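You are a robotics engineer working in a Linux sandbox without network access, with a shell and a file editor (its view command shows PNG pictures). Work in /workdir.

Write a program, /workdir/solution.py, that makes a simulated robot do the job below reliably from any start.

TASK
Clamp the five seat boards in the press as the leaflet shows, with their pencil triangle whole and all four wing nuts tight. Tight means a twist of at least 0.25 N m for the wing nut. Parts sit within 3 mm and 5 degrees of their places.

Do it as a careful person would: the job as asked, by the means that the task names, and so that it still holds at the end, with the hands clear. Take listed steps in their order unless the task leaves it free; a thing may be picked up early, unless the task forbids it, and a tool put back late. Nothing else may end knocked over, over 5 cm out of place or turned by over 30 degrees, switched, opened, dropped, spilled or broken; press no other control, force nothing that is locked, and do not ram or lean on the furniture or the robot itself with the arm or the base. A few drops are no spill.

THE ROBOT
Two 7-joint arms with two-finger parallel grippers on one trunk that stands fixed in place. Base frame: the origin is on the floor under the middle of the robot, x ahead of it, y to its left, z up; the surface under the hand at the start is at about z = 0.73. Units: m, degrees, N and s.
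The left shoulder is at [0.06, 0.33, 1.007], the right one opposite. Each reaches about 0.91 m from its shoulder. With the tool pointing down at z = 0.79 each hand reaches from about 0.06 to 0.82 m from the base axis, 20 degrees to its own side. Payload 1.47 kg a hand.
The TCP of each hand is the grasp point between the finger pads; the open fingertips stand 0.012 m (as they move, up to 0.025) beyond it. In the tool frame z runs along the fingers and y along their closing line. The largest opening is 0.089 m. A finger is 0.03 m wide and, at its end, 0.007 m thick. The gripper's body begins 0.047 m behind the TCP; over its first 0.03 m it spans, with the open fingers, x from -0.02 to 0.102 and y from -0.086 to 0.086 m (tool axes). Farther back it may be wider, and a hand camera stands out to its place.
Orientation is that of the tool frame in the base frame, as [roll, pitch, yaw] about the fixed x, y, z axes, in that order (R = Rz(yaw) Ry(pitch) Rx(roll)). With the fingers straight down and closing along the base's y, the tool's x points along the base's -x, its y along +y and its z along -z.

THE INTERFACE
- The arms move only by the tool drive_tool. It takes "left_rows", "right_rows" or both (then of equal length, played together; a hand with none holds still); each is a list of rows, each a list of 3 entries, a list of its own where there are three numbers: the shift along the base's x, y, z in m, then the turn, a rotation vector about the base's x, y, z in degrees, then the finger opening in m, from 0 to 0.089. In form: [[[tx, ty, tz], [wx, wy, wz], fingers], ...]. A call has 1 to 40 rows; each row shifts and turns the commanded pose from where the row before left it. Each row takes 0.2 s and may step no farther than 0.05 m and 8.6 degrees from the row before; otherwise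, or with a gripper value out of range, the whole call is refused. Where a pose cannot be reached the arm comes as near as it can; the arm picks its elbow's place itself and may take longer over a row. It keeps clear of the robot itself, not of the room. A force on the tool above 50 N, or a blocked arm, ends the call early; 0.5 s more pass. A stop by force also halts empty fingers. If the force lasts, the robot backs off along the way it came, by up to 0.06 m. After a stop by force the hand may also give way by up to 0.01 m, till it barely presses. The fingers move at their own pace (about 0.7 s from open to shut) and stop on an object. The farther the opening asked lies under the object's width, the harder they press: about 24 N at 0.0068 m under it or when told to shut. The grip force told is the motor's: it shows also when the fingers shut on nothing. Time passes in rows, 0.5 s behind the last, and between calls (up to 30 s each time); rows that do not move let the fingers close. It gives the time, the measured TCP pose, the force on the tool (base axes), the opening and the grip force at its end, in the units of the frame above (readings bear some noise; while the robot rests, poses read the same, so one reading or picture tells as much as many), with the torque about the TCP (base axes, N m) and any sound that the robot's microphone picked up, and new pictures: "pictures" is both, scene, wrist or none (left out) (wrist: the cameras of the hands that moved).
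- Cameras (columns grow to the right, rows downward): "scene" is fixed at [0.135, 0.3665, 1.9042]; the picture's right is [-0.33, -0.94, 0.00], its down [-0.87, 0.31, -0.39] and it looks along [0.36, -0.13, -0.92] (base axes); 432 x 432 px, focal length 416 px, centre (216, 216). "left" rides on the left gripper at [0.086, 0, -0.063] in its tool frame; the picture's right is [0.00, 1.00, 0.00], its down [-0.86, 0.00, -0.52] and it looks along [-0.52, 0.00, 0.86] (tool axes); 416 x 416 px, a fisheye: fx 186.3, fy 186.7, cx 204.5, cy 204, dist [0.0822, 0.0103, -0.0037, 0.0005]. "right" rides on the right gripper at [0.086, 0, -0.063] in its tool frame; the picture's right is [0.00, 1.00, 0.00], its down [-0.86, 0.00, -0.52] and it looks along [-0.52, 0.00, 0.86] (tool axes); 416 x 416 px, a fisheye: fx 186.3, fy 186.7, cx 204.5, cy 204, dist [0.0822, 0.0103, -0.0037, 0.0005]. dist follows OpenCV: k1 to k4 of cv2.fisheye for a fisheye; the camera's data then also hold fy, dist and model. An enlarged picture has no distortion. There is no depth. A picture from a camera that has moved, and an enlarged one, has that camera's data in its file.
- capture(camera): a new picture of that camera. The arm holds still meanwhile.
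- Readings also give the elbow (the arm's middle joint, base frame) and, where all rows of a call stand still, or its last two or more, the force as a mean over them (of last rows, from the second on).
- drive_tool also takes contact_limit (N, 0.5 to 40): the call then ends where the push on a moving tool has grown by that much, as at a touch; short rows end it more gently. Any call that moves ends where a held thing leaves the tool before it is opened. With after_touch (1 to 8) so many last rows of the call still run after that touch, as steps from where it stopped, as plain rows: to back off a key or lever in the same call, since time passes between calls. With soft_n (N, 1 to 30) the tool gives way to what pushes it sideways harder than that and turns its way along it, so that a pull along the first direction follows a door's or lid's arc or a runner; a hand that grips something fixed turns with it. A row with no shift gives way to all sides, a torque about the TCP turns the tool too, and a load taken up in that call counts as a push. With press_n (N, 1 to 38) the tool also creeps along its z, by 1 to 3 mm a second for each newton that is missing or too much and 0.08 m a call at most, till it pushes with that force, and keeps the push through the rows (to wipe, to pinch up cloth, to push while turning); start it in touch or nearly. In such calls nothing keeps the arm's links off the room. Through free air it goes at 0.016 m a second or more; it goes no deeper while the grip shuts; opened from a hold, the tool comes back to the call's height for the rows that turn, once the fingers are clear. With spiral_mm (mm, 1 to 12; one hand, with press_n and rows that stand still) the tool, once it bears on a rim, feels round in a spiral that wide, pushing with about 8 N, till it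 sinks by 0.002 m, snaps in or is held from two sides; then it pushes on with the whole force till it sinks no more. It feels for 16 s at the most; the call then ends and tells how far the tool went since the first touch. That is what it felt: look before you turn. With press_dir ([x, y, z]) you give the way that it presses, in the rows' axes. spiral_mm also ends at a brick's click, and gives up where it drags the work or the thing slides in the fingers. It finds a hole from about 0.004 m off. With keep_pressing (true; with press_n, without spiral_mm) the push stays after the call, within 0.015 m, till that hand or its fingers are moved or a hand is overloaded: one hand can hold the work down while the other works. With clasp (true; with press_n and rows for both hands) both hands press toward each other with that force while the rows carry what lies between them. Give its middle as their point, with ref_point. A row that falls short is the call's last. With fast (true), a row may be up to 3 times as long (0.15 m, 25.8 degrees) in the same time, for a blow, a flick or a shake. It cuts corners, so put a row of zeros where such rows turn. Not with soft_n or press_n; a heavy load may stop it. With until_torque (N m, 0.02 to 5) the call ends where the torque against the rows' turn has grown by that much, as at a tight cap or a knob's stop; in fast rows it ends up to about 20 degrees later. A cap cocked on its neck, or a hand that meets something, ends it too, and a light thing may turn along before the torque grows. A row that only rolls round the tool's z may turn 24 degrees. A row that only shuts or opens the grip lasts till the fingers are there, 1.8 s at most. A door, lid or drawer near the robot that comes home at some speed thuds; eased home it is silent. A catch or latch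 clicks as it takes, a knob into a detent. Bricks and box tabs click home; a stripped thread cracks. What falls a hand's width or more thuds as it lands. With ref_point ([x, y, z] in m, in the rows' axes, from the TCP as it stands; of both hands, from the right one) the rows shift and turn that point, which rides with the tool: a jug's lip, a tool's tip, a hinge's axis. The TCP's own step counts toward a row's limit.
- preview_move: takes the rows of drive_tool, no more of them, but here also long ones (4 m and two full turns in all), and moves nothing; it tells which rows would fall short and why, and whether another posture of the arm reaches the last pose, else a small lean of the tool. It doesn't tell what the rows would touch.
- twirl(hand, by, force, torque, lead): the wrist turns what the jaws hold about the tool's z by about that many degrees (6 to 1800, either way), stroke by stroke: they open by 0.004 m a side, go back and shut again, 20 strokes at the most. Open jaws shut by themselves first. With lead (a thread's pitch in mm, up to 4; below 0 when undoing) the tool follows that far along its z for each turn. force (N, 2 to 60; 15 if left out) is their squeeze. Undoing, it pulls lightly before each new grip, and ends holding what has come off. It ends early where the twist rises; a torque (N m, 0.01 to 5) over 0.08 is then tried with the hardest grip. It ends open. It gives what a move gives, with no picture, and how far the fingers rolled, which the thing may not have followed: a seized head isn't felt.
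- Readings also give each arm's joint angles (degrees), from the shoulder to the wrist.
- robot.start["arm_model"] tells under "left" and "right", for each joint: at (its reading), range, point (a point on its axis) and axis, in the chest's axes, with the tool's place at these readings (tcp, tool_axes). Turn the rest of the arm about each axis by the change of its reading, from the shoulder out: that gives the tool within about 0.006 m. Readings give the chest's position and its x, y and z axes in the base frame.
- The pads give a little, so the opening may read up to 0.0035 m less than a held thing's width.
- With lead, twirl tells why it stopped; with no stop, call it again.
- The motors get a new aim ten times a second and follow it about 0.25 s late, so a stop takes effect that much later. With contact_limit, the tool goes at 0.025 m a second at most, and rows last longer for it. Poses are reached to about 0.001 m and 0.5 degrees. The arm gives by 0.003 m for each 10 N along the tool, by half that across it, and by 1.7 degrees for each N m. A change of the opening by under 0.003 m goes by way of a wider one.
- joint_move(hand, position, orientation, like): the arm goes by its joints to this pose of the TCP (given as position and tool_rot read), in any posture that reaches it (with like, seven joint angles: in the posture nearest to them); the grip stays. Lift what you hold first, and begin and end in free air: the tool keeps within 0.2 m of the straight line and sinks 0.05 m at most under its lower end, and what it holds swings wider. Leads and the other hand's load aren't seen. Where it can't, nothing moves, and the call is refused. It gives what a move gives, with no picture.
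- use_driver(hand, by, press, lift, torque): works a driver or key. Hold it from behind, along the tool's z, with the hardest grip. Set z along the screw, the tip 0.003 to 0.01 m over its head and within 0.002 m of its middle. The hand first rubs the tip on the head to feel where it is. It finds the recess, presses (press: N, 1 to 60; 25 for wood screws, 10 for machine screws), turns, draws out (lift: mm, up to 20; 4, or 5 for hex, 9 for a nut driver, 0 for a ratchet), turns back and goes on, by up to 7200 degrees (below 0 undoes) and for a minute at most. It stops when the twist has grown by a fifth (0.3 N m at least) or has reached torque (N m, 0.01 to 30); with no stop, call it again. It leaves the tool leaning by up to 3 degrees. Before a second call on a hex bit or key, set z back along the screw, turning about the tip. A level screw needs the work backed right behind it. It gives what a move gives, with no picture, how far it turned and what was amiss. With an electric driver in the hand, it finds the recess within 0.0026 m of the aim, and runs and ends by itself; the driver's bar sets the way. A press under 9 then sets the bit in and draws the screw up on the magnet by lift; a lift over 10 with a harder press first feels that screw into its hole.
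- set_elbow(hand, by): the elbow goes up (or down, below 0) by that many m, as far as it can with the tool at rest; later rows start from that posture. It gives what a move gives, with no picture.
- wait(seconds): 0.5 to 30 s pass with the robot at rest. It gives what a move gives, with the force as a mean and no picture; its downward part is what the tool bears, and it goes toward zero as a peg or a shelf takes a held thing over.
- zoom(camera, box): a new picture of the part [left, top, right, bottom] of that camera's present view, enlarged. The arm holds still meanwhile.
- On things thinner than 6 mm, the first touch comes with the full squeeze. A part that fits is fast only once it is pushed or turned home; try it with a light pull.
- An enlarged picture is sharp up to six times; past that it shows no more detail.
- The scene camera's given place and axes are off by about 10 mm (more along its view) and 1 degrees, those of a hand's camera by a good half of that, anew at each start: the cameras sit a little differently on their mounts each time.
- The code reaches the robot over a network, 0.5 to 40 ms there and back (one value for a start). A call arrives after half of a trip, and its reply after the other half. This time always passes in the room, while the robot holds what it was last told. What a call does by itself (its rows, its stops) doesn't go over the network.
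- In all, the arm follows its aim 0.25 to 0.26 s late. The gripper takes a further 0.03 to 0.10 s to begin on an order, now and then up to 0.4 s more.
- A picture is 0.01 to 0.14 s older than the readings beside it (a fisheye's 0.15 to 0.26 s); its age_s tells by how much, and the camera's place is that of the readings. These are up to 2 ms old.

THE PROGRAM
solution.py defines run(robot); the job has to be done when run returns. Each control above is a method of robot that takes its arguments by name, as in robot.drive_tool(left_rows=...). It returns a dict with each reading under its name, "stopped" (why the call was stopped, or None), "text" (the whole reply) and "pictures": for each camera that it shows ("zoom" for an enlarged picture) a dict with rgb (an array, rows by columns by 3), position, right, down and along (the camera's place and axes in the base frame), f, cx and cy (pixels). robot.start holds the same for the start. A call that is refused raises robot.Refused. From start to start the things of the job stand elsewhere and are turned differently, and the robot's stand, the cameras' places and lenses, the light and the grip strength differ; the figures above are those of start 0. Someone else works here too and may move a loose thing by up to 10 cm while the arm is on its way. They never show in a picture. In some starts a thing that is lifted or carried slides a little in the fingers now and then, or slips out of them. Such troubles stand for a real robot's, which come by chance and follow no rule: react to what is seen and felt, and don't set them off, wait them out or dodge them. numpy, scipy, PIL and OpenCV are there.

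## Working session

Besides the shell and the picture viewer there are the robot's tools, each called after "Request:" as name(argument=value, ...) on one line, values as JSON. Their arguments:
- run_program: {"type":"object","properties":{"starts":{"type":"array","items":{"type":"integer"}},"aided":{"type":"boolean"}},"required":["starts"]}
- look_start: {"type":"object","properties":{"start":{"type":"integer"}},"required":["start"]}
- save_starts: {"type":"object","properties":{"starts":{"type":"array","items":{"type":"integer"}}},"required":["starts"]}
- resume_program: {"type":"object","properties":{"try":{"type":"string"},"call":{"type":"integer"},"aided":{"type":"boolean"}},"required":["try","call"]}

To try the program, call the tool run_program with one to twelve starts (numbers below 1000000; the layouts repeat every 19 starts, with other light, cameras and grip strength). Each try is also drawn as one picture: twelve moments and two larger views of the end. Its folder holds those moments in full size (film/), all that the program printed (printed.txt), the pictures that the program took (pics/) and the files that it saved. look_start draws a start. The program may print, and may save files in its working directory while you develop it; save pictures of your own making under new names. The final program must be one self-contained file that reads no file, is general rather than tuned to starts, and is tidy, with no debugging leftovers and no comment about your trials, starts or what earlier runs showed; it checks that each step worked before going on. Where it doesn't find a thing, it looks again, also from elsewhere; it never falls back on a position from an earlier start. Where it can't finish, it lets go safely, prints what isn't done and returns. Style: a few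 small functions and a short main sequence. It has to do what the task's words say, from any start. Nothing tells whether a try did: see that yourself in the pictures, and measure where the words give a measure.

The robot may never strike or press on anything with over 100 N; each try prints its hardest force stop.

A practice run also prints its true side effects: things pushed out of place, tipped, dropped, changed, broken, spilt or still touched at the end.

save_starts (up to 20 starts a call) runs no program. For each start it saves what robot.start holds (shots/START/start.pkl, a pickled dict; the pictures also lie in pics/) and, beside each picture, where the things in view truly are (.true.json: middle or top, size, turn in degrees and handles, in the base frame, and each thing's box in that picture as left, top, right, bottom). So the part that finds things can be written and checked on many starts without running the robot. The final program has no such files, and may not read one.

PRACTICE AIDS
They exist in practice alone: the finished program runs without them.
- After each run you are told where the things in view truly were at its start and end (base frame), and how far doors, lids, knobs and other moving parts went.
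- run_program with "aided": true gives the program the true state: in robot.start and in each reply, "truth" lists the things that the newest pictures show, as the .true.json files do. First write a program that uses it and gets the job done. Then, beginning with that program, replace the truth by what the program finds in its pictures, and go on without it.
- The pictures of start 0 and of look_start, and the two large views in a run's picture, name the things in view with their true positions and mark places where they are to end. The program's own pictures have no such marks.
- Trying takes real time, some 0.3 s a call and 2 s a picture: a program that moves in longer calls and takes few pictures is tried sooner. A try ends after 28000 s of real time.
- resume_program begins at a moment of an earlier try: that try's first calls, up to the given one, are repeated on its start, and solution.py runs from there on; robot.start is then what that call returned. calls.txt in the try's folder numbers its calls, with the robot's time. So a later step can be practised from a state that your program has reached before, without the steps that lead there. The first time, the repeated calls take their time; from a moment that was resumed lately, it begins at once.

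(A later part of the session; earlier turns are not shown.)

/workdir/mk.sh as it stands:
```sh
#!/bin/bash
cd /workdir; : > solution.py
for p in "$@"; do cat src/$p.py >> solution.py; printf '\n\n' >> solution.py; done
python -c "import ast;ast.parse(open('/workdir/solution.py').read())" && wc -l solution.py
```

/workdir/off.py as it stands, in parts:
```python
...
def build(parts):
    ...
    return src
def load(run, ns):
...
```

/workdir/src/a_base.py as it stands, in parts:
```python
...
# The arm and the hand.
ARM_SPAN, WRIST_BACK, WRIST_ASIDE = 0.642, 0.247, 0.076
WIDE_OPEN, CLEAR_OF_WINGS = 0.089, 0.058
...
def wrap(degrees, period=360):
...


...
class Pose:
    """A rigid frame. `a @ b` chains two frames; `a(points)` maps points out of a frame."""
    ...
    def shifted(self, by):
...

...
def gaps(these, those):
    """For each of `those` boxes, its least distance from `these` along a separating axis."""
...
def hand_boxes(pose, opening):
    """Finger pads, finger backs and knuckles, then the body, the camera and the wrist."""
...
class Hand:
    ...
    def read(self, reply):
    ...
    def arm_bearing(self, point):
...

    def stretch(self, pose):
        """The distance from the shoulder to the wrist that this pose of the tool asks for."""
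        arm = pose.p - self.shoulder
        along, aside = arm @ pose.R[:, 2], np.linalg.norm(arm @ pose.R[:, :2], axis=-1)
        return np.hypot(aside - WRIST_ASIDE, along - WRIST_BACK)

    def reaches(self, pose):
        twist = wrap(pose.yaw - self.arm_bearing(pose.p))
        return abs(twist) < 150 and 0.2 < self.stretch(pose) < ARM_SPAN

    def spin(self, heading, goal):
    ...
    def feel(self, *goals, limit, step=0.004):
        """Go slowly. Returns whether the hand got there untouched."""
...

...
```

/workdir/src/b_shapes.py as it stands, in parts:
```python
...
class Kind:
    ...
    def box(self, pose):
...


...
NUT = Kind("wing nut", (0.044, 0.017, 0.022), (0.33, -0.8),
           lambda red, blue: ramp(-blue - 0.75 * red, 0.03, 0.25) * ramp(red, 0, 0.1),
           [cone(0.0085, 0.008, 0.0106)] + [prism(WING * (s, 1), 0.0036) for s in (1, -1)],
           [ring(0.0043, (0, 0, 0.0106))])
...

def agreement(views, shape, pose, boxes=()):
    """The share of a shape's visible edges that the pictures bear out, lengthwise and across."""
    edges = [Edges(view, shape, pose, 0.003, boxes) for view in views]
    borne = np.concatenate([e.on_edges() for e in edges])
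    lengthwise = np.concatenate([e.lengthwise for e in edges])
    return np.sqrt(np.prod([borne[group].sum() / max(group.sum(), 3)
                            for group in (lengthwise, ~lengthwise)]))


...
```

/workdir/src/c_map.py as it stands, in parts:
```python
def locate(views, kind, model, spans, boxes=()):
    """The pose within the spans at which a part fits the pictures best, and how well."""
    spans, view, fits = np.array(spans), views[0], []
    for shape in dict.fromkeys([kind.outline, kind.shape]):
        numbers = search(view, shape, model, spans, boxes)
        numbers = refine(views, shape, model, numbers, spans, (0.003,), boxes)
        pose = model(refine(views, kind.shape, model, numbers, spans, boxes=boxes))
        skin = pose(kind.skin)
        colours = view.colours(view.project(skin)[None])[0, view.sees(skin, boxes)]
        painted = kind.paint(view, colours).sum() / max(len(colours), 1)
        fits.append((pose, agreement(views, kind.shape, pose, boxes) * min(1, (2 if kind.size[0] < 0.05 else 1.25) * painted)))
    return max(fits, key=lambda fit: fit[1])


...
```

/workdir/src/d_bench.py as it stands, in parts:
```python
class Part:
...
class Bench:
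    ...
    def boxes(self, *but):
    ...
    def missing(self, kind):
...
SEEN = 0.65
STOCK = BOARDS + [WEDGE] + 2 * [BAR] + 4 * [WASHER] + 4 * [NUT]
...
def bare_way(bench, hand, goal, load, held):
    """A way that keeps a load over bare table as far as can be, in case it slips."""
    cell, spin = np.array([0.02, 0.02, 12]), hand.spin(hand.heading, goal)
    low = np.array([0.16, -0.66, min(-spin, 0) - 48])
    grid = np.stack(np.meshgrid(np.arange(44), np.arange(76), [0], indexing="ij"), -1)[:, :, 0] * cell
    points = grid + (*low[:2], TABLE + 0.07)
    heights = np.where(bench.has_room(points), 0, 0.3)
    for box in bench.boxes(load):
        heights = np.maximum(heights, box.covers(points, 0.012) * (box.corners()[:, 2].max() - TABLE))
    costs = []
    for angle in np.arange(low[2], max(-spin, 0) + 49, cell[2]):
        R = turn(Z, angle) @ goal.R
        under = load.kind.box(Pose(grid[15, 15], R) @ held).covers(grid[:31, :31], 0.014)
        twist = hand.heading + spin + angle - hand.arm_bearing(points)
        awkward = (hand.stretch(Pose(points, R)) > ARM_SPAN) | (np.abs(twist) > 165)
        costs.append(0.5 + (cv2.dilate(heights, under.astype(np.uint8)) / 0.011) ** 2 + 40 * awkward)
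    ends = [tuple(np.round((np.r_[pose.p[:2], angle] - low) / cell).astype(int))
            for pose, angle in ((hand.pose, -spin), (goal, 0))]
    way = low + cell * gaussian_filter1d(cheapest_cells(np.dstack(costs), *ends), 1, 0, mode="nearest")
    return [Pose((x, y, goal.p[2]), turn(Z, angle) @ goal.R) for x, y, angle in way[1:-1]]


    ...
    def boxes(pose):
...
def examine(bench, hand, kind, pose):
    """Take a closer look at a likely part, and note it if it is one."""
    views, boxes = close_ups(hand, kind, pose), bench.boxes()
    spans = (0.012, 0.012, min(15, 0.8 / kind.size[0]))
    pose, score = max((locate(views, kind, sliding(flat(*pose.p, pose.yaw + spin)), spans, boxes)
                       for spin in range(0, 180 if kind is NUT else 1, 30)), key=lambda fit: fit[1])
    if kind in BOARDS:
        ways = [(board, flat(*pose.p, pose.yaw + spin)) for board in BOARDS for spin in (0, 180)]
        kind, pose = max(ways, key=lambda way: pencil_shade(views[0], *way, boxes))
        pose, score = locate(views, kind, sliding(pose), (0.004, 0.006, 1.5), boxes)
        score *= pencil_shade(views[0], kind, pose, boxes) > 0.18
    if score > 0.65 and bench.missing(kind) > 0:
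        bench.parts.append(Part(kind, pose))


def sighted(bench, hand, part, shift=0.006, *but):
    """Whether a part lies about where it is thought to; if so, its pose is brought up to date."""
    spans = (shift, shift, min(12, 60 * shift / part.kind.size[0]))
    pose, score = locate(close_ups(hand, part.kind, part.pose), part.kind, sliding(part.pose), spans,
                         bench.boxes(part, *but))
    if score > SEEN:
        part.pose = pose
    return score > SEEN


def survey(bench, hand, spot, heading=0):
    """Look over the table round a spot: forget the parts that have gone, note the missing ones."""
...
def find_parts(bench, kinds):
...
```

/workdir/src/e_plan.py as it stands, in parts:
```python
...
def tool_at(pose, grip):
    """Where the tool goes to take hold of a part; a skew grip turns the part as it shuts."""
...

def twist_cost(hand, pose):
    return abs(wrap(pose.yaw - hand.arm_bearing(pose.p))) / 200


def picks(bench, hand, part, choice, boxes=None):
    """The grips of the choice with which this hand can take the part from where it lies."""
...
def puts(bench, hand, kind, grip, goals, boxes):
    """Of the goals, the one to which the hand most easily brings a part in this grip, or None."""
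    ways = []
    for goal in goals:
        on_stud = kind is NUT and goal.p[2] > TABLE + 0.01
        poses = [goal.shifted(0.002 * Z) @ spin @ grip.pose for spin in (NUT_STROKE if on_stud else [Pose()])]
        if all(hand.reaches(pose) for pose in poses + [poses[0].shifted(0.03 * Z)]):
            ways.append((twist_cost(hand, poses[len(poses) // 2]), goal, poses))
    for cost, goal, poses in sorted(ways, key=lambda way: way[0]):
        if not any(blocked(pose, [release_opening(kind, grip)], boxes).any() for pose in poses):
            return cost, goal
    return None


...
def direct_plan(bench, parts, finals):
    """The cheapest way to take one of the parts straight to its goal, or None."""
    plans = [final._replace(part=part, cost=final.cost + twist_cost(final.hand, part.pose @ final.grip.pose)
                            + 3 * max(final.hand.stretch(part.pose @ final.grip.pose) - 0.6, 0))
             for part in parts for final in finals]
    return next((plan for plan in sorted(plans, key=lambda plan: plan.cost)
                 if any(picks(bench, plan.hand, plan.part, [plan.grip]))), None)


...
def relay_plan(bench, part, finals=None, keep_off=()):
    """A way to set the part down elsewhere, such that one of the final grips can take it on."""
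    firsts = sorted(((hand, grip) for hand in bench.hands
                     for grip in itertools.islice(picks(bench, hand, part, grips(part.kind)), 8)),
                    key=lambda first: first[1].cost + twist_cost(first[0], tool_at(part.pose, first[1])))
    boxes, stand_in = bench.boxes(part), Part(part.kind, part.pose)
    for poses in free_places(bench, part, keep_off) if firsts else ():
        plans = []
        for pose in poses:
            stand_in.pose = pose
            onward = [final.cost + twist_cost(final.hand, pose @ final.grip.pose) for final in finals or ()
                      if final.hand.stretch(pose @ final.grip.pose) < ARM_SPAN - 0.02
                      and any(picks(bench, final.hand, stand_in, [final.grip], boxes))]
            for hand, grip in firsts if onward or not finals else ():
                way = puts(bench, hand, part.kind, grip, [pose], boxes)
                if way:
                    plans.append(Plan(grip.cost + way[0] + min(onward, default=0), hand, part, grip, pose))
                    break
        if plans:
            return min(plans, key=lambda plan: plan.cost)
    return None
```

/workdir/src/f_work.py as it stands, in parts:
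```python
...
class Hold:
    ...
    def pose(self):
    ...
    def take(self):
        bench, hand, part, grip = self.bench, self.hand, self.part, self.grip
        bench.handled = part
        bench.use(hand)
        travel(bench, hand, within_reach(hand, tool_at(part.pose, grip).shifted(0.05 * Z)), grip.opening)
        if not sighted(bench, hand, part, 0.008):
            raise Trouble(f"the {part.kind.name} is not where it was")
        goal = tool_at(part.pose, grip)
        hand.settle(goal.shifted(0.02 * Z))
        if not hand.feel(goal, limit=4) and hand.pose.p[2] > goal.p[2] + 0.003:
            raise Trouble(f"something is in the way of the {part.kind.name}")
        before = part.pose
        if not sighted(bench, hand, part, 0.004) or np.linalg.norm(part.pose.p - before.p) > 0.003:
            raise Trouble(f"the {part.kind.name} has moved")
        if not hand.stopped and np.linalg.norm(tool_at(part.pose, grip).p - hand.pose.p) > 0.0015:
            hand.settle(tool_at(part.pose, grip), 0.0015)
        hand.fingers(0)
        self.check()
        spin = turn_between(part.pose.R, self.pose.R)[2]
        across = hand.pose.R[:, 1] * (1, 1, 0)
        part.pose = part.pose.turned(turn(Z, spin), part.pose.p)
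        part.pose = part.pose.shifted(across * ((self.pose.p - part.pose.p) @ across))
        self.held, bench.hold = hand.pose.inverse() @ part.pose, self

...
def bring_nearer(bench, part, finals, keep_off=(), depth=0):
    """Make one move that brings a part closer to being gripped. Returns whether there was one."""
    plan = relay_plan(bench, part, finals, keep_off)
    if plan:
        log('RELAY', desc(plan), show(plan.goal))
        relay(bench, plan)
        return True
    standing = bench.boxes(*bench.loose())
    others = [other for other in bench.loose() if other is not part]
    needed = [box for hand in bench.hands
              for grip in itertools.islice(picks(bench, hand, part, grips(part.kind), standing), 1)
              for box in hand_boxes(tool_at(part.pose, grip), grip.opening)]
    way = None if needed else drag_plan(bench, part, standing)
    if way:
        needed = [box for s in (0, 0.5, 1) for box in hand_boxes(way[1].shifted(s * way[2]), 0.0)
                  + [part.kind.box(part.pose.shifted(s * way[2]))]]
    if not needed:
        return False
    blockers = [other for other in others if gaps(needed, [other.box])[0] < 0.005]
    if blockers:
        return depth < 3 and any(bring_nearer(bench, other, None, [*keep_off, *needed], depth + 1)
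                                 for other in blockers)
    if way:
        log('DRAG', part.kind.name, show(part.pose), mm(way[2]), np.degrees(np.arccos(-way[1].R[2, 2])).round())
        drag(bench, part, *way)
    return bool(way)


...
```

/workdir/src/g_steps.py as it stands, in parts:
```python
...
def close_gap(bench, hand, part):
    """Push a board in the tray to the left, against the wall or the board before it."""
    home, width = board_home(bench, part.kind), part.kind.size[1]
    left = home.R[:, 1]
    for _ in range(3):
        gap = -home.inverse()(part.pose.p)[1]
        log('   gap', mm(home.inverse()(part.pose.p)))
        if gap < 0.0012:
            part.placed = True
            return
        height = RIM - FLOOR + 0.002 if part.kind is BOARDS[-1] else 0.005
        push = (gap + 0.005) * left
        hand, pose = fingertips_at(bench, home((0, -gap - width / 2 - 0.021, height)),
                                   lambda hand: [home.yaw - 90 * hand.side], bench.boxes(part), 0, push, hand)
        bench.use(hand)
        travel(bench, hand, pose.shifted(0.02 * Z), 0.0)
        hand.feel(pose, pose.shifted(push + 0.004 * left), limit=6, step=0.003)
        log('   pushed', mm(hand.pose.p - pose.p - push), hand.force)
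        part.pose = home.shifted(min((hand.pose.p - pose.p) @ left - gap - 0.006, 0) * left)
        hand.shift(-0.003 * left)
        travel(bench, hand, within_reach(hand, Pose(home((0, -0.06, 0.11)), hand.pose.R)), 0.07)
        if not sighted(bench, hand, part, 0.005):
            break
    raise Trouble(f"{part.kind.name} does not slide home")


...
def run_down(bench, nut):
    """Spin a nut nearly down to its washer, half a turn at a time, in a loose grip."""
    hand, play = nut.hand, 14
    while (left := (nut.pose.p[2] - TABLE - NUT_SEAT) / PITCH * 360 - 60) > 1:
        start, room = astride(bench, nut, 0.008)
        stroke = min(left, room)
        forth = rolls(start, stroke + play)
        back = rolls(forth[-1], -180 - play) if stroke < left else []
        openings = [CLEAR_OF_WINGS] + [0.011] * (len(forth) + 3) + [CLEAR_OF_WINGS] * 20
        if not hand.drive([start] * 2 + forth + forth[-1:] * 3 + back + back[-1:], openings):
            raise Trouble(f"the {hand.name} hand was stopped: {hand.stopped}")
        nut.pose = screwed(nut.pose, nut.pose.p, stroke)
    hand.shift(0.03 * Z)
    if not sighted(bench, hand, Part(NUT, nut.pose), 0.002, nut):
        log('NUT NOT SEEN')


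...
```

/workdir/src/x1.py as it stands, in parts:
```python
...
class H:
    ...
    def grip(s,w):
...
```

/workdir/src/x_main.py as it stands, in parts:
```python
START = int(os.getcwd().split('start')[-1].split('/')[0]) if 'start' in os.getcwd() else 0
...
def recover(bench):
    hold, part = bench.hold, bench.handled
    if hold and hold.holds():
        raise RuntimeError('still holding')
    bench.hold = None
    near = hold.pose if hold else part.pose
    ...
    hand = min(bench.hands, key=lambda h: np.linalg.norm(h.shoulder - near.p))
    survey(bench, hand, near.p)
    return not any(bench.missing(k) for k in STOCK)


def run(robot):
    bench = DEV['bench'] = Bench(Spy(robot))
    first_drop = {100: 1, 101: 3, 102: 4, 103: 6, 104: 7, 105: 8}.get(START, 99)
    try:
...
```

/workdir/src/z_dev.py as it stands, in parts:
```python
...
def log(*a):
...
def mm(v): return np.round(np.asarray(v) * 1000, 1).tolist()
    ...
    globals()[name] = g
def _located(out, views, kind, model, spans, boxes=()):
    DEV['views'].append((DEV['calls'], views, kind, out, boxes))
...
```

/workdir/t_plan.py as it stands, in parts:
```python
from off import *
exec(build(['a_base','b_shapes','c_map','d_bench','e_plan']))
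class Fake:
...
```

```bash
cd /workdir && cat off.py && cat > t_b.py <<'E'
from off import *
import re,glob,ast
exec(build(['a_base']))
s=pickle.load(open('shots/0/start.pkl','rb')); m=s['arm_model']['left']; P=np.array(m['point']); print(P.round(3), m['range'])
rows=[]
for f in glob.glob('runs/0[12]*/joints.txt'):
    for l in open(f):
        p,r,j=[ast.literal_eval(x) for x in re.findall(r'\[[^\]]*\]',l)]
        side=1 if 'left' in l else -1
        R=Rotation.from_euler('xyz',r,degrees=True).as_matrix(); arm=np.array(p)-(0.06,0.33*side,1.007)
        al,asd=arm@R[:,2]-WRIST_BACK,np.linalg.norm(arm@R[:,:2])-WRIST_ASIDE
        d=np.hypot(al,asd); g=np.degrees(np.arctan2(asd,al)); b=np.degrees(np.arccos(min(d/ARM_SPAN,1)))
        rows.append((d,g,b,*j))
r=np.array(rows); e=r[:,1]-r[:,2]
for lo in range(-70,60,10):
    k=(e>lo)&(e<=lo+10)
    if k.any(): print(lo,k.sum(),np.percentile(r[k,8],[0,10,50,90,100]).round(),'j5',np.percentile(abs(r[k,7]),[50,90,100]).round(),'d',np.percentile(r[k,0],[0,50,100]).round(2))
for lo in np.arange(.18,.36,.02):
    k=(r[:,0]>lo)&(r[:,0]<=lo+.02)
    if k.any(): print(round(lo,2),k.sum(),'j4',np.percentile(r[k,6],[0,50,100]).round(),'j3',np.percentile(abs(r[k,5]),[50,90,100]).round())
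E
python t_b.py
```

```text
import pickle, sys, glob, time
import numpy as np, cv2
from PIL import Image
np.set_printoptions(precision=4, suppress=True, linewidth=160)
def build(parts):
    src=''.join(open(f'/workdir/src/{p}.py').read()+'\n\n' for p in parts)
    return src
def load(run, ns):
    C,LOG=pickle.load(open(f'/workdir/runs/{run}/log.pkl','rb'))
    V=[]
    for d in LOG:
        v=ns['View'].__new__(ns['View']); v.__dict__.update(d); v.tool=ns['Pose'](*d['tool']); V.append(v)
        if run.startswith('008'): v.centre=v.centre-0.25
    return C,V
def grid(ims,cols,out='m.png',size=None):
    if size: ims=[cv2.resize(i,(size,size),interpolation=cv2.INTER_AREA) for i in ims]
    h=max(i.shape[0] for i in ims); w=max(i.shape[1] for i in ims)
    M=np.zeros((h*((len(ims)+cols-1)//cols),w*cols,3),np.uint8)
    for k,i in enumerate(ims):
        if i.ndim==2: i=np.dstack([i]*3)
        M[(k//cols)*h:(k//cols)*h+i.shape[0],(k%cols)*w:(k%cols)*w+i.shape[1]]=i
    Image.fromarray(M).save(out)
RUNS=[f'008_start{s}' for s in (4,7,11,13,16,17,21,25,27,33)]
[[ 0.06   0.33   0.   ]
 [ 0.06   0.33   0.   ]
 [-0.022  0.433  0.262]
 [ 0.026  0.426  0.28 ]
 [ 0.365  0.332  0.28 ]
 [ 0.365  0.332  0.28 ]
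 [ 0.436  0.308  0.182]] [[-175.0, 175.0], [-116.0, 118.0], [-175.0, 175.0], [-3.0, 181.0], [-175.0, 175.0], [-95.0, 178.0], [-175.0, 175.0]]
-30 1 [-29. -29. -29. -29. -29.] j5 [26. 26. 26.] d [0.27 0.27 0.27]
-20 11 [-23. -23. -17. -16.   7.] j5 [ 23.  31. 100.] d [0.21 0.25 0.36]
-10 13 [-36. -16. -12.  -4.   7.] j5 [ 18.  85. 100.] d [0.2  0.35 0.41]
0 12 [-21. -21.  -2.   2.   5.] j5 [ 41. 166. 166.] d [0.29 0.35 0.59]
10 31 [-36. -35.  11.  20.  20.] j5 [ 16. 152. 156.] d [0.2  0.34 0.57]
20 93 [-66.   9.  23.  31.  35.] j5 [ 14.  46. 153.] d [0.19 0.32 0.63]
30 284 [21. 26. 30. 49. 83.] j5 [10. 62. 84.] d [0.21 0.34 0.64]
40 338 [27. 34. 38. 50. 86.] j5 [14. 46. 82.] d [0.26 0.45 0.64]
50 748 [35. 45. 49. 59. 89.] j5 [15. 51. 81.] d [0.3  0.52 0.64]
0.18 4 j4 [151. 168. 169.] j3 [15. 28. 28.]
0.2 29 j4 [164. 166. 168.] j3 [ 3. 87. 87.]
0.22 1 j4 [161. 161. 161.] j3 [7. 7. 7.]
0.24 21 j4 [145. 157. 160.] j3 [ 28.  84. 120.]
0.26 17 j4 [150. 154. 156.] j3 [ 28. 104. 106.]
0.28 19 j4 [149. 151. 152.] j3 [11. 37. 76.]
0.3 41 j4 [142. 145. 149.] j3 [ 7. 78. 88.]
0.32 102 j4 [107. 142. 144.] j3 [ 31. 111. 127.]
0.34 66 j4 [131. 138. 140.] j3 [16. 75. 97.]
```

```bash
cd /workdir && python - <<'E'
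import re
def sub(f,a,b,n=1):
    s=open(f'src/{f}.py').read(); assert s.count(a)>=1,(f,a); open(f'src/{f}.py','w').write(s.replace(a,b) if n==0 else s.replace(a,b,n))
sub('a_base','''    def stretch(self, pose):
        """The distance from the shoulder to the wrist that this pose of the tool asks for."""
        arm = pose.p - self.shoulder
        along, aside = arm @ pose.R[:, 2], np.linalg.norm(arm @ pose.R[:, :2], axis=-1)
        return np.hypot(aside - WRIST_ASIDE, along - WRIST_BACK)

    def reaches(self, pose):
        twist = wrap(pose.yaw - self.arm_bearing(pose.p))
        return abs(twist) < 150 and 0.2 < self.stretch(pose) < ARM_SPAN
''','''    def wrist(self, pose):
        """The way from the shoulder to the wrist for this pose of the tool: across it and along it."""
        arm = pose.p - self.shoulder
        return np.linalg.norm(arm @ pose.R[:, :2], axis=-1) - WRIST_ASIDE, arm @ pose.R[:, 2] - WRIST_BACK

    def stretch(self, pose):
        return np.hypot(*self.wrist(pose))

    def overbend(self, pose):
        """By how many degrees the wrist would be too near to straight, where the arm may flip."""
        bend = np.arctan2(*self.wrist(pose)) - np.arccos(np.minimum(self.stretch(pose) / ARM_SPAN, 1))
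        return np.maximum(15 - np.degrees(bend), 0)

    def strain(self, pose):
        """A cost for how awkward a pose is for the arm."""
        twist = wrap(pose.yaw - self.arm_bearing(pose.p))
        return abs(twist) / 200 + 3 * max(self.stretch(pose) - 0.6, 0) + self.overbend(pose) / 12

    def reaches(self, pose):
        twist = wrap(pose.yaw - self.arm_bearing(pose.p))
        return abs(twist) < 150 and ARM_FOLDED < self.stretch(pose) < ARM_SPAN
''')
sub('a_base','ARM_SPAN, WRIST_BACK, WRIST_ASIDE = 0.642, 0.247, 0.076','ARM_FOLDED, ARM_SPAN, WRIST_BACK, WRIST_ASIDE = 0.245, 0.642, 0.247, 0.076')
sub('d_bench','''        awkward = (hand.stretch(Pose(points, R)) > ARM_SPAN) | (np.abs(twist) > 165)
        costs.append(0.5 + (cv2.dilate(heights, under.astype(np.uint8)) / 0.011) ** 2 + 40 * awkward)''',
'''        stretch = hand.stretch(Pose(points, R))
        awkward = (stretch > ARM_SPAN) | (stretch < ARM_FOLDED + 0.02) | (np.abs(twist) > 165)
        costs.append(0.5 + (cv2.dilate(heights, under.astype(np.uint8)) / 0.011) ** 2
                     + 40 * awkward + hand.overbend(Pose(points, R)))''')
sub('e_plan','''def twist_cost(hand, pose):
    return abs(wrap(pose.yaw - hand.arm_bearing(pose.p))) / 200


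''','')
sub('e_plan','twist_cost(hand, poses[len(poses) // 2])','hand.strain(poses[len(poses) // 2])')
sub('e_plan','''cost=final.cost + twist_cost(final.hand, part.pose @ final.grip.pose)
                            + 3 * max(final.hand.stretch(part.pose @ final.grip.pose) - 0.6, 0))''','cost=final.cost + final.hand.strain(part.pose @ final.grip.pose))')
sub('e_plan','twist_cost(first[0], tool_at(part.pose, first[1]))','first[0].strain(tool_at(part.pose, first[1]))')
sub('e_plan','twist_cost(final.hand, pose @ final.grip.pose)','final.hand.strain(pose @ final.grip.pose)')
sub('b_shapes','''def agreement(views, shape, pose, boxes=()):
    """The share of a shape's visible edges that the pictures bear out, lengthwise and across."""''','''def agreement(views, shape, pose, boxes=(), trust=0):
    """The share of a shape's visible edges that the pictures bear out, lengthwise and across.
    With trust, it is not held against the shape that its ends are hidden."""''')
sub('b_shapes','''    return np.sqrt(np.prod([borne[group].sum() / max(group.sum(), 3)
                            for group in (lengthwise, ~lengthwise)]))''','''    sides, ends = borne[lengthwise], np.r_[borne[~lengthwise], [1] * trust]
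    return np.sqrt(sides.sum() / max(len(sides), 3) * ends.sum() / max(len(ends), 3))''')
sub('c_map','def locate(views, kind, model, spans, boxes=()):','def locate(views, kind, model, spans, boxes=(), trust=0):')
sub('c_map','agreement(views, kind.shape, pose, boxes) * min','agreement(views, kind.shape, pose, boxes, trust) * min')
sub('z_dev','def _located(out, views, kind, model, spans, boxes=()):','def _located(out, views, kind, model, spans, boxes=(), trust=0):')
sub('d_bench','''    if score > 0.65 and bench.missing(kind) > 0:''','''    if score > SEEN and bench.missing(kind) > 0 and gaps([kind.box(pose)], boxes).min() > -0.005:''')
sub('d_bench','''def sighted(bench, hand, part, shift=0.006, *but):''','''def sighted(bench, hand, part, shift=0.006, least=0.57):''')
sub('d_bench','''                         bench.boxes(part, *but))
    if score > SEEN:
        part.pose = pose
    return score > SEEN''','''                         bench.boxes(part), trust=3)
    if score > least:
        part.pose = pose
    return score > least''')
sub('f_work','if not sighted(bench, hand, part, 0.004) or','if not sighted(bench, hand, part, 0.004, 0.45) or')
sub('g_steps','''    if not sighted(bench, hand, Part(NUT, nut.pose), 0.002, nut):
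        log('NUT NOT SEEN')''','''    before = nut.pose
    if not sighted(bench, hand, nut, 0.002):
        log('NUT NOT SEEN')
    nut.pose = before''')
sub('g_steps','''        hand.feel(pose, pose.shifted(push + 0.004 * left), limit=6, step=0.003)
        log('   pushed', mm(hand.pose.p - pose.p - push), hand.force)
        part.pose = home.shifted(min((hand.pose.p - pose.p) @ left - gap - 0.006, 0) * left)''','''        hand.feel(pose, pose.shifted(push + 0.02 * left), limit=6, step=0.003)
        log('   pushed', mm(hand.pose.p - pose.p - push), hand.force)
        part.pose = home.shifted(min((hand.pose.p - pose.p) @ left - gap - 0.006, 0) * left)''')
sub('f_work','''        needed = [box for s in (0, 0.5, 1) for box in hand_boxes(way[1].shifted(s * way[2]), 0.0)
                  + [part.kind.box(part.pose.shifted(s * way[2]))]]''','''        needed = [box for s in (0, 0.5, 1) for box in hand_boxes(way[1].shifted(s * way[2]), 0.0)
                  + [part.kind.box(part.pose.shifted(1.4 * s * way[2]))]]''')
E
cat > src/x_main.py.new <<'E'
E
rm src/x_main.py.new; cp src/x_main.py src/x_drop.py
python - <<'E'
s=open('/workdir/src/x_main.py').read()
s=s.replace("first_drop = {100: 1, 101: 3, 102: 4, 103: 6, 104: 7, 105: 8}.get(START, 99)","first_drop = 99")
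s=s.replace("    survey(bench, hand, near.p)\n","    survey(bench, hand, near.p)\n    find_parts(bench, STOCK)\n")
open('/workdir/src/x_main.py','w').write(s)
E
./mk.sh a_base b_shapes c_map d_bench e_plan f_work g_steps z_dev x_main; cat t_plan.py | head -60
```

```text
1679 solution.py
from off import *
exec(build(['a_base','b_shapes','c_map','d_bench','e_plan']))
class Fake:
    def __init__(s,n): s.start=pickle.load(open(f'shots/{n}/start.pkl','rb'))
W=pickle.load(open('worlds.pkl','rb'))
LF={4:(0.1856,-0.0027,0),7:(0.1856,0,0),11:(0.163,0.0225,-3.2),13:(0.1626,0.01,-1.1),16:(0.168,0.023,-4.5),17:(0.188,0,0),2:(0.18,0.005,0.9),6:(0.1665,-0.012,0.2),8:(0.185,0,0),14:(0.18,0.0195,2.4)}
def world(n):
    b=Bench(Fake(n)); w=W[n]; lf=LF.get(n,(0.175,0,0))
    b.set_up(flat(*w['press']),flat(w['press'][0]+lf[0],w['press'][1]+lf[1],yaw=lf[2]))
    for t in w['things']:
        S=t['size']; k={'wedge block':WEDGE,'clamping bar':BAR,'thick washer':WASHER,'wing nut':NUT}.get(t['name']) or BOARDS[BOARD_WIDTHS.index(S[0])]
        b.parts.append(Part(k,flat(*t['centre'][:2],yaw=t['yaw']+(90 if S[1]>S[0] else 0))))
    return b
def places(b):
    P=b.press
    for i,k in enumerate(BOARDS):
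        y=0.125-sum(BOARD_WIDTHS[:i])-BOARD_WIDTHS[i]/2
        yield k,[P@flat(0,y-(0.016 if i==4 else 0.024),FLOOR)],P@flat(0,y,FLOOR)
    yield WEDGE,[P@flat(0,-0.11,FLOOR,a) for a in(0,180)],None
    for x in(0.075,-0.075): yield BAR,[P@flat(x,0,0.04,a) for a in(90,-90)],None
    for k,z in((WASHER,0.066),(NUT,0.083)):
        for x,y in STUDS: yield k,[P@flat(x,y,z,a) for a in range(0,360,10)],None
def desc(p):
    g=p.grip; return f"{p.hand.name[0]}{np.degrees(np.arcsin(g.pose.R[2,0])):.0f}"+(f"s{g.pose.p[0]*1000:.0f}" if p.part.kind.size[0]>0.1 else '')+(f"k{g.skew}" if g.skew else '')+('w' if g.width>0.06 else '')
if __name__=='__main__':
  for n in map(int,sys.argv[1:]):
    b=world(n); out=[]; t0=time.time()
    for k,goals,end in places(b):
        F=final_grips(b,k,goals); s=k.name[:2]+k.name[-1]+':'
        if not F: out.append(s+'NOFINAL'); continue
        p=direct_plan(b,b.loose(k),F)
        if not p:
            for part in sorted(b.loose(k),key=lambda q:min(np.linalg.norm(q.pose.p-h.shoulder) for h in b.hands)):
                r=relay_plan(b,part,F)
                if r: break
            if r: s+=desc(r)+'>'; part.pose=r.goal; p=direct_plan(b,b.loose(k),F)
        if p: s+=desc(p); part=p.part; part.pose=end or p.goal
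        else: s+=f"**{part.pose.p[:2].round(2)}r{min(np.linalg.norm((part.pose.p-h.shoulder)[:2]) for h in b.hands):.3f}y{part.pose.yaw:.0f}"; part.pose=end or goals[0]
        part.placed=True; out.append(s)
    print(n,f'{time.time()-t0:.0f}s',' '.join(out),flush=True)
```

```bash
cd /workdir && (timeout 550 python t_plan.py 0 1 2 3 4 5 6 7 8 9 > p1.txt 2>&1 & timeout 550 python t_plan.py 10 11 12 13 14 15 16 17 18 > p2.txt 2>&1; wait); cat p1.txt p2.txt | sed 's/ wi/ n/g; s/ war/ w/g; s/bo//g' | cut -c1-260
```

```text
0 4s 1:l0s0 2:**[0.81 0.59]r0.790y87 3:l0s0 4:l0s0 5:l0s0 wee:r47w>l0 bar:l16s31 bar:r16s31 w:l0 w:l8 w:r0>l0 w:r8 nt:l0 nt:l8 nt:l0 nt:r0
1 4s 1:l0s0 2:**[0.8 0.5]r0.760y-83 3:l0s0 4:l0s0 5:l0s0 wee:r0 bar:l16s31 bar:r16s31 w:l0 w:r8 w:r0>l0 w:r40>r0 nt:l0 nt:r8 nt:r0>l0 nt:r16>r0
2 2s 1:l0s0 2:**[0.88 0.41]r0.829y119 3:r0s0 4:l0s0 5:l0s0 wee:r0 bar:r32s-3 bar:r0s56 w:l0 w:r0 w:l0 w:r0 nt:l0 nt:r0 nt:r8 nt:r8
3 4s 1:l0s0 2:**[0.89 0.44]r0.838y50 3:l0s0 4:l0s0 5:l0s0 wee:r0 bar:l0s56 bar:r0s56 w:l0 w:r8 w:r0>l0 w:r16>l0 nt:l0 nt:r8 nt:r0>l0 nt:r0
4 2s 1:l0s0 2:**[0.84 0.4 ]r0.782y-78 3:l0s0 4:l0s0 5:l0s0 wee:r0 bar:l32s-3 bar:r0s56 w:l0 w:r0 w:r8 w:r0 nt:l0 nt:r0 nt:r8 nt:r32>l0
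5 3s 1:l0s0 2:l24s-31>l0s0 3:l0s0 4:l0s0 5:l0s0 wee:r40w>r0 bar:l32s-3 bar:r16s31 w:l0 w:r8 w:l0 w:r0 nt:l0 nt:r8 nt:r0>l0 nt:r0
6 3s 1:l0s0 2:**[0.83 0.54]r0.802y-94 3:l8s4 4:l0s16 5:l0s0 wee:r16k12>l0 bar:l16s31 bar:r16s31 w:l0 w:r16 w:r0>l0 w:**[ 0.84 -0.06]r0.826y178 nt:l0 nt:r16 nt:r0>l0 nt:r0
7 3s 1:l0s0 2:**[0.81 0.48]r0.766y-86 3:l0s0 4:**[0.91 0.51]r0.865y104 5:l0s0 wee:r40>l0 bar:l16s31 bar:r16s31 w:l0 w:r8 w:l0 w:r0 nt:l0 nt:r8 nt:r0>l0 nt:r0
8 3s 1:l0s0 2:l40s-22>l0s0 3:l0s0 4:l0s0 5:l0s0 wee:r8 bar:l32s-3 bar:r16s31 w:l0 w:l24 w:l0 w:r47>r0 nt:l8 nt:r24 nt:r0>l0 nt:r0
9 3s 1:l0s0 2:**[0.84 0.33]r0.776y-71 3:l0s0 4:l0s0 5:l8s4 wee:r53>r0 bar:r24s28 bar:r16s31 w:l0 w:r0 w:l0 w:r0 nt:r0>l0 nt:r0 nt:r0 nt:r8
10 4s 1:l0s0 2:**[0.83 0.45]r0.784y-76 3:l0s0 4:l0s0 5:l0s0 wee:r0 bar:l32s-3 bar:r0s56 w:l0 w:r8 w:r0>l0 w:r0 nt:l0 nt:r8 nt:r0>l0 nt:r8
11 3s 1:l0s0 2:**[0.84 0.41]r0.780y-102 3:r0s0 4:l0s0 5:l0s0 wee:r0 bar:r32s-3 bar:r0s56 w:l0 w:r0 w:l0 w:r0 nt:l0 nt:r0 nt:r8 nt:r40k15>l0
12 4s 1:l0s0 2:l40s6>l0s0 3:l0s0 4:l0s0 5:l0s0 wee:r0 bar:l0s56 bar:r16s31 w:l8 w:r8 w:r0>l0 w:r16>r0 nt:l0 nt:r8 nt:l0 nt:r0
13 3s 1:l8s4 2:l32s34>l0s0 3:l0s0 4:l0s0 5:l0s0 wee:r0 bar:l16s31 bar:r16s31 w:l0 w:r8 w:l0 w:r0 nt:l0 nt:r8 nt:r0>l0 nt:r40k-45>l0
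14 4s 1:l0s0 2:l47s-57>l0s0 3:l-8s28 4:l0s0 5:l0s0 wee:r0 bar:l0s-56 bar:r16s31 w:l0 w:r8 w:r0>l0 w:r32>r0 nt:l8 nt:r8 nt:r0>l0 nt:r16>r0
15 4s 1:l0s0 2:**[0.82 0.5 ]r0.777y-80 3:l0s0 4:l0s0 5:l0s0 wee:r47k34>l0 bar:l16s31 bar:r16s31 w:l0 w:r8 w:r0>l0 w:r16>r0 nt:l0 nt:r8 nt:l0 nt:r0
16 3s 1:l0s0 2:**[0.92 0.44]r0.861y77 3:l0s0 4:l0s0 5:l0s0 wee:r67>l0 bar:l32s-3 bar:r0s56 w:l0 w:r0 w:l0 w:r16>r0 nt:l0 nt:r0 nt:r8 nt:r0
17 3s 1:l0s0 2:**[0.84 0.39]r0.787y-79 3:r0s0 4:l0s0 5:l0s0 wee:r0 bar:r32s-3 bar:r16s31 w:r0>l0 w:r0 w:r8 w:r0 nt:l0 nt:r0 nt:l0 nt:r0
18 3s 1:l0s0 2:l40s-70>l0s0 3:l-8s-12>r0s0 4:l0s0 5:l0s0 wee:r8 bar:r32s3 bar:r16s31 w:l0 w:r0 w:r8 w:r0 nt:l0 nt:r0 nt:l0 nt:r47>r0
```

Request:
run_program(starts=[23,34,6,8,19,35], aided=true)

```text
start 23: the program ran to its end; ended at 624 s after 423 calls; force stops 0; side effects: press caul1 is still touched; press washer2 is still touched; picture: runs/021_start23/film.png
truly, at the start (base frame, m): seat board middle [0.659, 0.411, 0.74], turned 0.0 degrees; seat board middle [0.839, 0.398, 0.74], turned -168.0 degrees; seat board middle [0.452, 0.335, 0.74], turned 37.0 degrees; seat board middle [0.74, 0.39, 0.74], turned -180.0 degrees; seat board middle [0.584, 0.373, 0.74], turned 2.0 degrees; wedge block middle [0.732, -0.469, 0.753], turned 59.0 degrees; clamping bar middle [0.646, -0.19, 0.743], turned 1.0 degrees; clamping bar middle [0.657, -0.247, 0.743], turned 0.0 degrees; thick washer middle [0.598, -0.338, 0.734], turned 70.0 degrees; thick washer middle [0.438, -0.033, 0.734], turned -37.0 degrees; thick washer middle [0.405, -0.096, 0.734], turned -172.0 degrees; thick washer middle [0.731, -0.349, 0.734], turned 135.0 degrees; wing nut middle [0.331, -0.092, 0.741], turned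 -6.0 degrees; wing nut middle [0.906, -0.289, 0.741], turned 9.0 degrees; wing nut middle [0.652, -0.331, 0.741], turned 44.0 degrees; wing nut middle [0.371, -0.384, 0.741], turned 67.0 degrees
truly, at the end (base frame, m): seat board middle [0.645, 0.148, 0.762], turned -90.0 degrees; seat board middle [0.645, 0.106, 0.762], turned -90.0 degrees; seat board middle [0.644, 0.062, 0.762], turned -90.0 degrees; seat board middle [0.646, 0.016, 0.762], turned -90.0 degrees; seat board middle [0.644, -0.026, 0.762], turned -90.0 degrees; wedge block middle [0.646, -0.063, 0.775], turned 90.0 degrees; clamping bar middle [0.721, 0.046, 0.785], turned -90.0 degrees; clamping bar middle [0.57, 0.047, 0.785], turned 90.0 degrees; thick washer middle [0.721, -0.106, 0.802], turned 113.0 degrees; thick washer middle [0.719, 0.199, 0.802], turned 11.0 degrees; thick washer middle [0.57, 0.198, 0.805], turned -128.0 degrees; thick washer middle [0.731, -0.349, 0.734], turned 135.0 degrees; wing nut middle [0.331, -0.092, 0.741], turned -6.0 degrees; wing nut middle [0.906, -0.289, 0.741], turned 9.0 degrees; wing nut middle [0.652, -0.331, 0.741], turned 44.0 degrees; wing nut middle [0.371, -0.384, 0.741], turned 67.0 degrees
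T 10 the washer does not go into its place
ERR still holding

start 34: the program ran to its end; ended at 583 s after 444 calls; force stops 0; side effects: press caul0 is still touched; picture: runs/021_start34/film.png
truly, at the start (base frame, m): seat board middle [0.453, 0.482, 0.74], turned -147.0 degrees; seat board middle [0.819, 0.497, 0.74], turned -170.0 degrees; seat board middle [0.403, 0.228, 0.74], turned -169.0 degrees; seat board middle [0.73, 0.458, 0.74], turned -171.0 degrees; seat board middle [0.601, 0.473, 0.74], turned 10.0 degrees; wedge block middle [0.901, -0.128, 0.753], turned 47.0 degrees; clamping bar middle [0.668, -0.092, 0.743], turned -2.0 degrees; clamping bar middle [0.657, -0.147, 0.743], turned 0.0 degrees; thick washer middle [0.318, -0.046, 0.734], turned -71.0 degrees; thick washer middle [0.643, -0.341, 0.734], turned 56.0 degrees; thick washer middle [0.813, -0.318, 0.734], turned -175.0 degrees; thick washer middle [0.72, -0.228, 0.734], turned 7.0 degrees; wing nut middle [0.423, 0.032, 0.741], turned 123.0 degrees; wing nut middle [0.739, -0.352, 0.741], turned -165.0 degrees; wing nut middle [0.558, -0.21, 0.741], turned -118.0 degrees; wing nut middle [0.324, -0.151, 0.741], turned 125.0 degrees
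truly, at the end (base frame, m): seat board middle [0.644, 0.248, 0.762], turned -90.0 degrees; seat board middle [0.645, 0.206, 0.762], turned -90.0 degrees; seat board middle [0.646, 0.162, 0.762], turned -90.0 degrees; seat board middle [0.645, 0.116, 0.762], turned -90.0 degrees; seat board middle [0.646, 0.073, 0.762], turned -90.0 degrees; wedge block middle [0.645, 0.036, 0.775], turned 90.0 degrees; clamping bar middle [0.721, 0.218, 0.815], turned -93.0 degrees; clamping bar middle [0.657, -0.147, 0.743], turned 0.0 degrees; thick washer middle [0.318, -0.046, 0.734], turned -71.0 degrees; thick washer middle [0.643, -0.341, 0.734], turned 56.0 degrees; thick washer middle [0.813, -0.318, 0.734], turned -175.0 degrees; thick washer middle [0.72, -0.228, 0.734], turned 7.0 degrees; wing nut middle [0.423, 0.032, 0.741], turned 123.0 degrees; wing nut middle [0.739, -0.352, 0.741], turned -165.0 degrees; wing nut middle [0.558, -0.21, 0.741], turned -118.0 degrees; wing nut middle [0.324, -0.151, 0.741], turned 125.0 degrees
T 6 the bar does not go into its place
ERR still holding

start 6: the program ran to its end; ended at 1493 s after 730 calls; force stops 0; side effects: none; picture: runs/021_start6/film.png
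truly, at the start (base frame, m): seat board middle [0.655, 0.531, 0.74], turned 4.0 degrees; seat board middle [0.834, 0.54, 0.74], turned 176.0 degrees; seat board middle [0.344, 0.474, 0.74], turned 159.0 degrees; seat board middle [0.748, 0.546, 0.74], turned 180.0 degrees; seat board middle [0.568, 0.536, 0.74], turned -5.0 degrees; wedge block middle [0.802, -0.302, 0.753], turned -163.0 degrees; clamping bar middle [0.622, -0.031, 0.743], turned -7.0 degrees; clamping bar middle [0.697, -0.11, 0.743], turned 2.0 degrees; thick washer middle [0.686, -0.344, 0.734], turned -55.0 degrees; thick washer middle [0.443, -0.124, 0.734], turned -76.0 degrees; thick washer middle [0.747, -0.198, 0.734], turned 8.0 degrees; thick washer middle [0.839, -0.056, 0.734], turned 178.0 degrees; wing nut middle [0.681, -0.202, 0.741], turned -148.0 degrees; wing nut middle [0.392, 0.085, 0.741], turned -86.0 degrees; wing nut middle [0.725, -0.263, 0.741], turned -78.0 degrees; wing nut middle [0.608, -0.216, 0.741], turned -64.0 degrees
truly, at the end (base frame, m): seat board middle [0.645, 0.298, 0.762], turned -90.0 degrees; seat board middle [0.644, 0.256, 0.762], turned -90.0 degrees; seat board middle [0.644, 0.212, 0.762], turned -90.0 degrees; seat board middle [0.644, 0.166, 0.762], turned -90.0 degrees; seat board middle [0.645, 0.124, 0.762], turned -90.0 degrees; wedge block middle [0.646, 0.086, 0.775], turned 90.0 degrees; clamping bar middle [0.72, 0.198, 0.785], turned -90.0 degrees; clamping bar middle [0.57, 0.197, 0.785], turned 90.0 degrees; thick washer middle [0.57, 0.348, 0.802], turned 21.0 degrees; thick washer middle [0.721, 0.35, 0.802], turned -24.0 degrees; thick washer middle [0.72, 0.045, 0.802], turned 53.0 degrees; thick washer middle [0.569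, 0.045, 0.802], turned 106.0 degrees; wing nut middle [0.72, 0.045, 0.816], turned -176.0 degrees; wing nut middle [0.72, 0.349, 0.817], turned -9.0 degrees; wing nut middle [0.57, 0.045, 0.816], turned 2.0 degrees; wing nut middle [0.57, 0.349, 0.817], turned 0.0 degrees
T 12 the wing nut is not where it was
done 1492.6

start 8: the program ran to its end; ended at 610 s after 395 calls; force stops 0; side effects: none; picture: runs/021_start8/film.png
truly, at the start (base frame, m): seat board middle [0.735, 0.513, 0.74], turned 3.0 degrees; seat board middle [0.917, 0.45, 0.74], turned -95.0 degrees; seat board middle [0.554, 0.509, 0.74], turned -8.0 degrees; seat board middle [0.655, 0.523, 0.74], turned -172.0 degrees; seat board middle [0.386, 0.41, 0.74], turned -141.0 degrees; wedge block middle [0.797, -0.373, 0.753], turned -87.0 degrees; clamping bar middle [0.63, -0.075, 0.743], turned -1.0 degrees; clamping bar middle [0.695, -0.171, 0.743], turned -4.0 degrees; thick washer middle [0.506, -0.244, 0.734], turned 56.0 degrees; thick washer middle [0.413, -0.058, 0.734], turned -122.0 degrees; thick washer middle [0.424, -0.282, 0.734], turned -126.0 degrees; thick washer middle [0.906, -0.164, 0.734], turned 13.0 degrees; wing nut middle [0.515, 0.08, 0.741], turned 42.0 degrees; wing nut middle [0.766, -0.225, 0.741], turned 172.0 degrees; wing nut middle [0.686, -0.262, 0.741], turned -140.0 degrees; wing nut middle [0.563, -0.38, 0.741], turned -75.0 degrees
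truly, at the end (base frame, m): seat board middle [0.694, 0.248, 0.762], turned -90.0 degrees; seat board middle [0.696, 0.206, 0.762], turned -90.0 degrees; seat board middle [0.695, 0.162, 0.762], turned -90.0 degrees; seat board middle [0.695, 0.116, 0.762], turned -90.0 degrees; seat board middle [0.696, 0.074, 0.762], turned -90.0 degrees; wedge block middle [0.696, 0.037, 0.775], turned -90.0 degrees; clamping bar middle [0.621, 0.147, 0.785], turned 90.0 degrees; clamping bar middle [0.77, 0.146, 0.785], turned -90.0 degrees; thick washer middle [0.506, -0.244, 0.734], turned 56.0 degrees; thick washer middle [0.413, -0.058, 0.734], turned -122.0 degrees; thick washer middle [0.771, 0.298, 0.802], turned -51.0 degrees; thick washer middle [0.906, -0.164, 0.734], turned 13.0 degrees; wing nut middle [0.515, 0.08, 0.741], turned 42.0 degrees; wing nut middle [0.766, -0.225, 0.741], turned 172.0 degrees; wing nut middle [0.686, -0.262, 0.741], turned -140.0 degrees; wing nut middle [0.563, -0.38, 0.741], turned -75.0 degrees
T 1 the left hand was stopped: stopped in row 10 (left hand): the held thi
T 6 the bar has moved
T 8 the washer is not seen in its place

start 19: the program ran to its end; ended at 267 s after 214 calls; force stops 0; side effects: press board3 is still touched; picture: runs/021_start19/film.png
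truly, at the start (base frame, m): seat board middle [0.654, 0.53, 0.74], turned 6.0 degrees; seat board middle [0.807, 0.587, 0.74], turned -3.0 degrees; seat board middle [0.404, 0.156, 0.74], turned -169.0 degrees; seat board middle [0.726, 0.535, 0.74], turned 180.0 degrees; seat board middle [0.467, 0.523, 0.74], turned -125.0 degrees; wedge block middle [0.908, -0.218, 0.753], turned 23.0 degrees; clamping bar middle [0.657, -0.031, 0.743], turned 0.0 degrees; clamping bar middle [0.74, -0.094, 0.743], turned 3.0 degrees; thick washer middle [0.759, -0.163, 0.734], turned 165.0 degrees; thick washer middle [0.454, -0.012, 0.734], turned -164.0 degrees; thick washer middle [0.42, -0.174, 0.734], turned -110.0 degrees; thick washer middle [0.584, -0.332, 0.734], turned -67.0 degrees; wing nut middle [0.333, -0.017, 0.741], turned 95.0 degrees; wing nut middle [0.61, -0.252, 0.741], turned -63.0 degrees; wing nut middle [0.492, -0.127, 0.741], turned 174.0 degrees; wing nut middle [0.398, -0.236, 0.741], turned 53.0 degrees
truly, at the end (base frame, m): seat board middle [0.646, 0.298, 0.762], turned -90.0 degrees; seat board middle [0.645, 0.256, 0.762], turned -90.0 degrees; seat board middle [0.646, 0.212, 0.762], turned -90.0 degrees; seat board middle [0.433, 0.29, 0.74], turned 30.0 degrees; seat board middle [0.467, 0.523, 0.74], turned -125.0 degrees; wedge block middle [0.908, -0.218, 0.753], turned 23.0 degrees; clamping bar middle [0.657, -0.031, 0.743], turned 0.0 degrees; clamping bar middle [0.74, -0.094, 0.743], turned 3.0 degrees; thick washer middle [0.759, -0.163, 0.734], turned 165.0 degrees; thick washer middle [0.454, -0.012, 0.734], turned -164.0 degrees; thick washer middle [0.42, -0.174, 0.734], turned -110.0 degrees; thick washer middle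 [0.584, -0.332, 0.734], turned -67.0 degrees; wing nut middle [0.333, -0.017, 0.741], turned 95.0 degrees; wing nut middle [0.61, -0.252, 0.741], turned -63.0 degrees; wing nut middle [0.492, -0.127, 0.741], turned 174.0 degrees; wing nut middle [0.398, -0.236, 0.741], turned 53.0 degrees
T 3 something is in the way of the board 4

start 35: the program ran to its end; ended at 1515 s after 843 calls; force stops 0; side effects: none; picture: runs/021_start35/film.png
truly, at the start (base frame, m): seat board middle [0.658, 0.413, 0.74], turned -4.0 degrees; seat board middle [0.915, 0.436, 0.74], turned -13.0 degrees; seat board middle [0.398, 0.242, 0.74], turned -101.0 degrees; seat board middle [0.765, 0.434, 0.74], turned 166.0 degrees; seat board middle [0.532, 0.433, 0.74], turned 12.0 degrees; wedge block middle [0.921, -0.284, 0.753], turned 135.0 degrees; clamping bar middle [0.669, -0.187, 0.743], turned 1.0 degrees; clamping bar middle [0.644, -0.254, 0.743], turned -1.0 degrees; thick washer middle [0.477, -0.077, 0.734], turned -158.0 degrees; thick washer middle [0.827, -0.425, 0.734], turned -112.0 degrees; thick washer middle [0.41, -0.014, 0.734], turned 67.0 degrees; thick washer middle [0.332, -0.182, 0.734], turned -156.0 degrees; wing nut middle [0.41, -0.124, 0.741], turned 108.0 degrees; wing nut middle [0.688, -0.354, 0.741], turned 106.0 degrees; wing nut middle [0.478, -0.381, 0.741], turned -148.0 degrees; wing nut middle [0.581, -0.31, 0.741], turned 57.0 degrees
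truly, at the end (base frame, m): seat board middle [0.645, 0.148, 0.762], turned -90.0 degrees; seat board middle [0.645, 0.106, 0.762], turned -90.0 degrees; seat board middle [0.646, 0.062, 0.762], turned -90.0 degrees; seat board middle [0.645, 0.016, 0.762], turned -90.0 degrees; seat board middle [0.644, -0.026, 0.762], turned -90.0 degrees; wedge block middle [0.645, -0.064, 0.775], turned 90.0 degrees; clamping bar middle [0.72, 0.046, 0.785], turned -90.0 degrees; clamping bar middle [0.569, 0.046, 0.785], turned 90.0 degrees; thick washer middle [0.72, -0.104, 0.802], turned -156.0 degrees; thick washer middle [0.57, -0.105, 0.802], turned -74.0 degrees; thick washer middle [0.72, 0.198, 0.802], turned 89.0 degrees; thick washer middle [0.57, 0.198, 0.802], turned -100.0 degrees; wing nut middle [0.72, 0.199, 0.817], turned -63.0 degrees; wing nut middle [0.57, 0.199, 0.817], turned -5.0 degrees; wing nut middle [0.72, -0.105, 0.817], turned -34.0 degrees; wing nut middle [0.605, -0.317, 0.737], turned 83.0 degrees
T 7 the bar has moved
T 7 the bar has moved
T 11 the washer is not where it was
T 12 the left hand was stopped: stopped in row 8 (left hand): the held thin
T 12 the left hand was stopped: stopped in row 19 (left hand): the held thi
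T 14 the right hand was stopped: stopped in row 8 (right hand): the held th
T 15 the wing nut is not where it was
T 15 the wing nut is not where it was
T 15 the wing nut is not where it was
```

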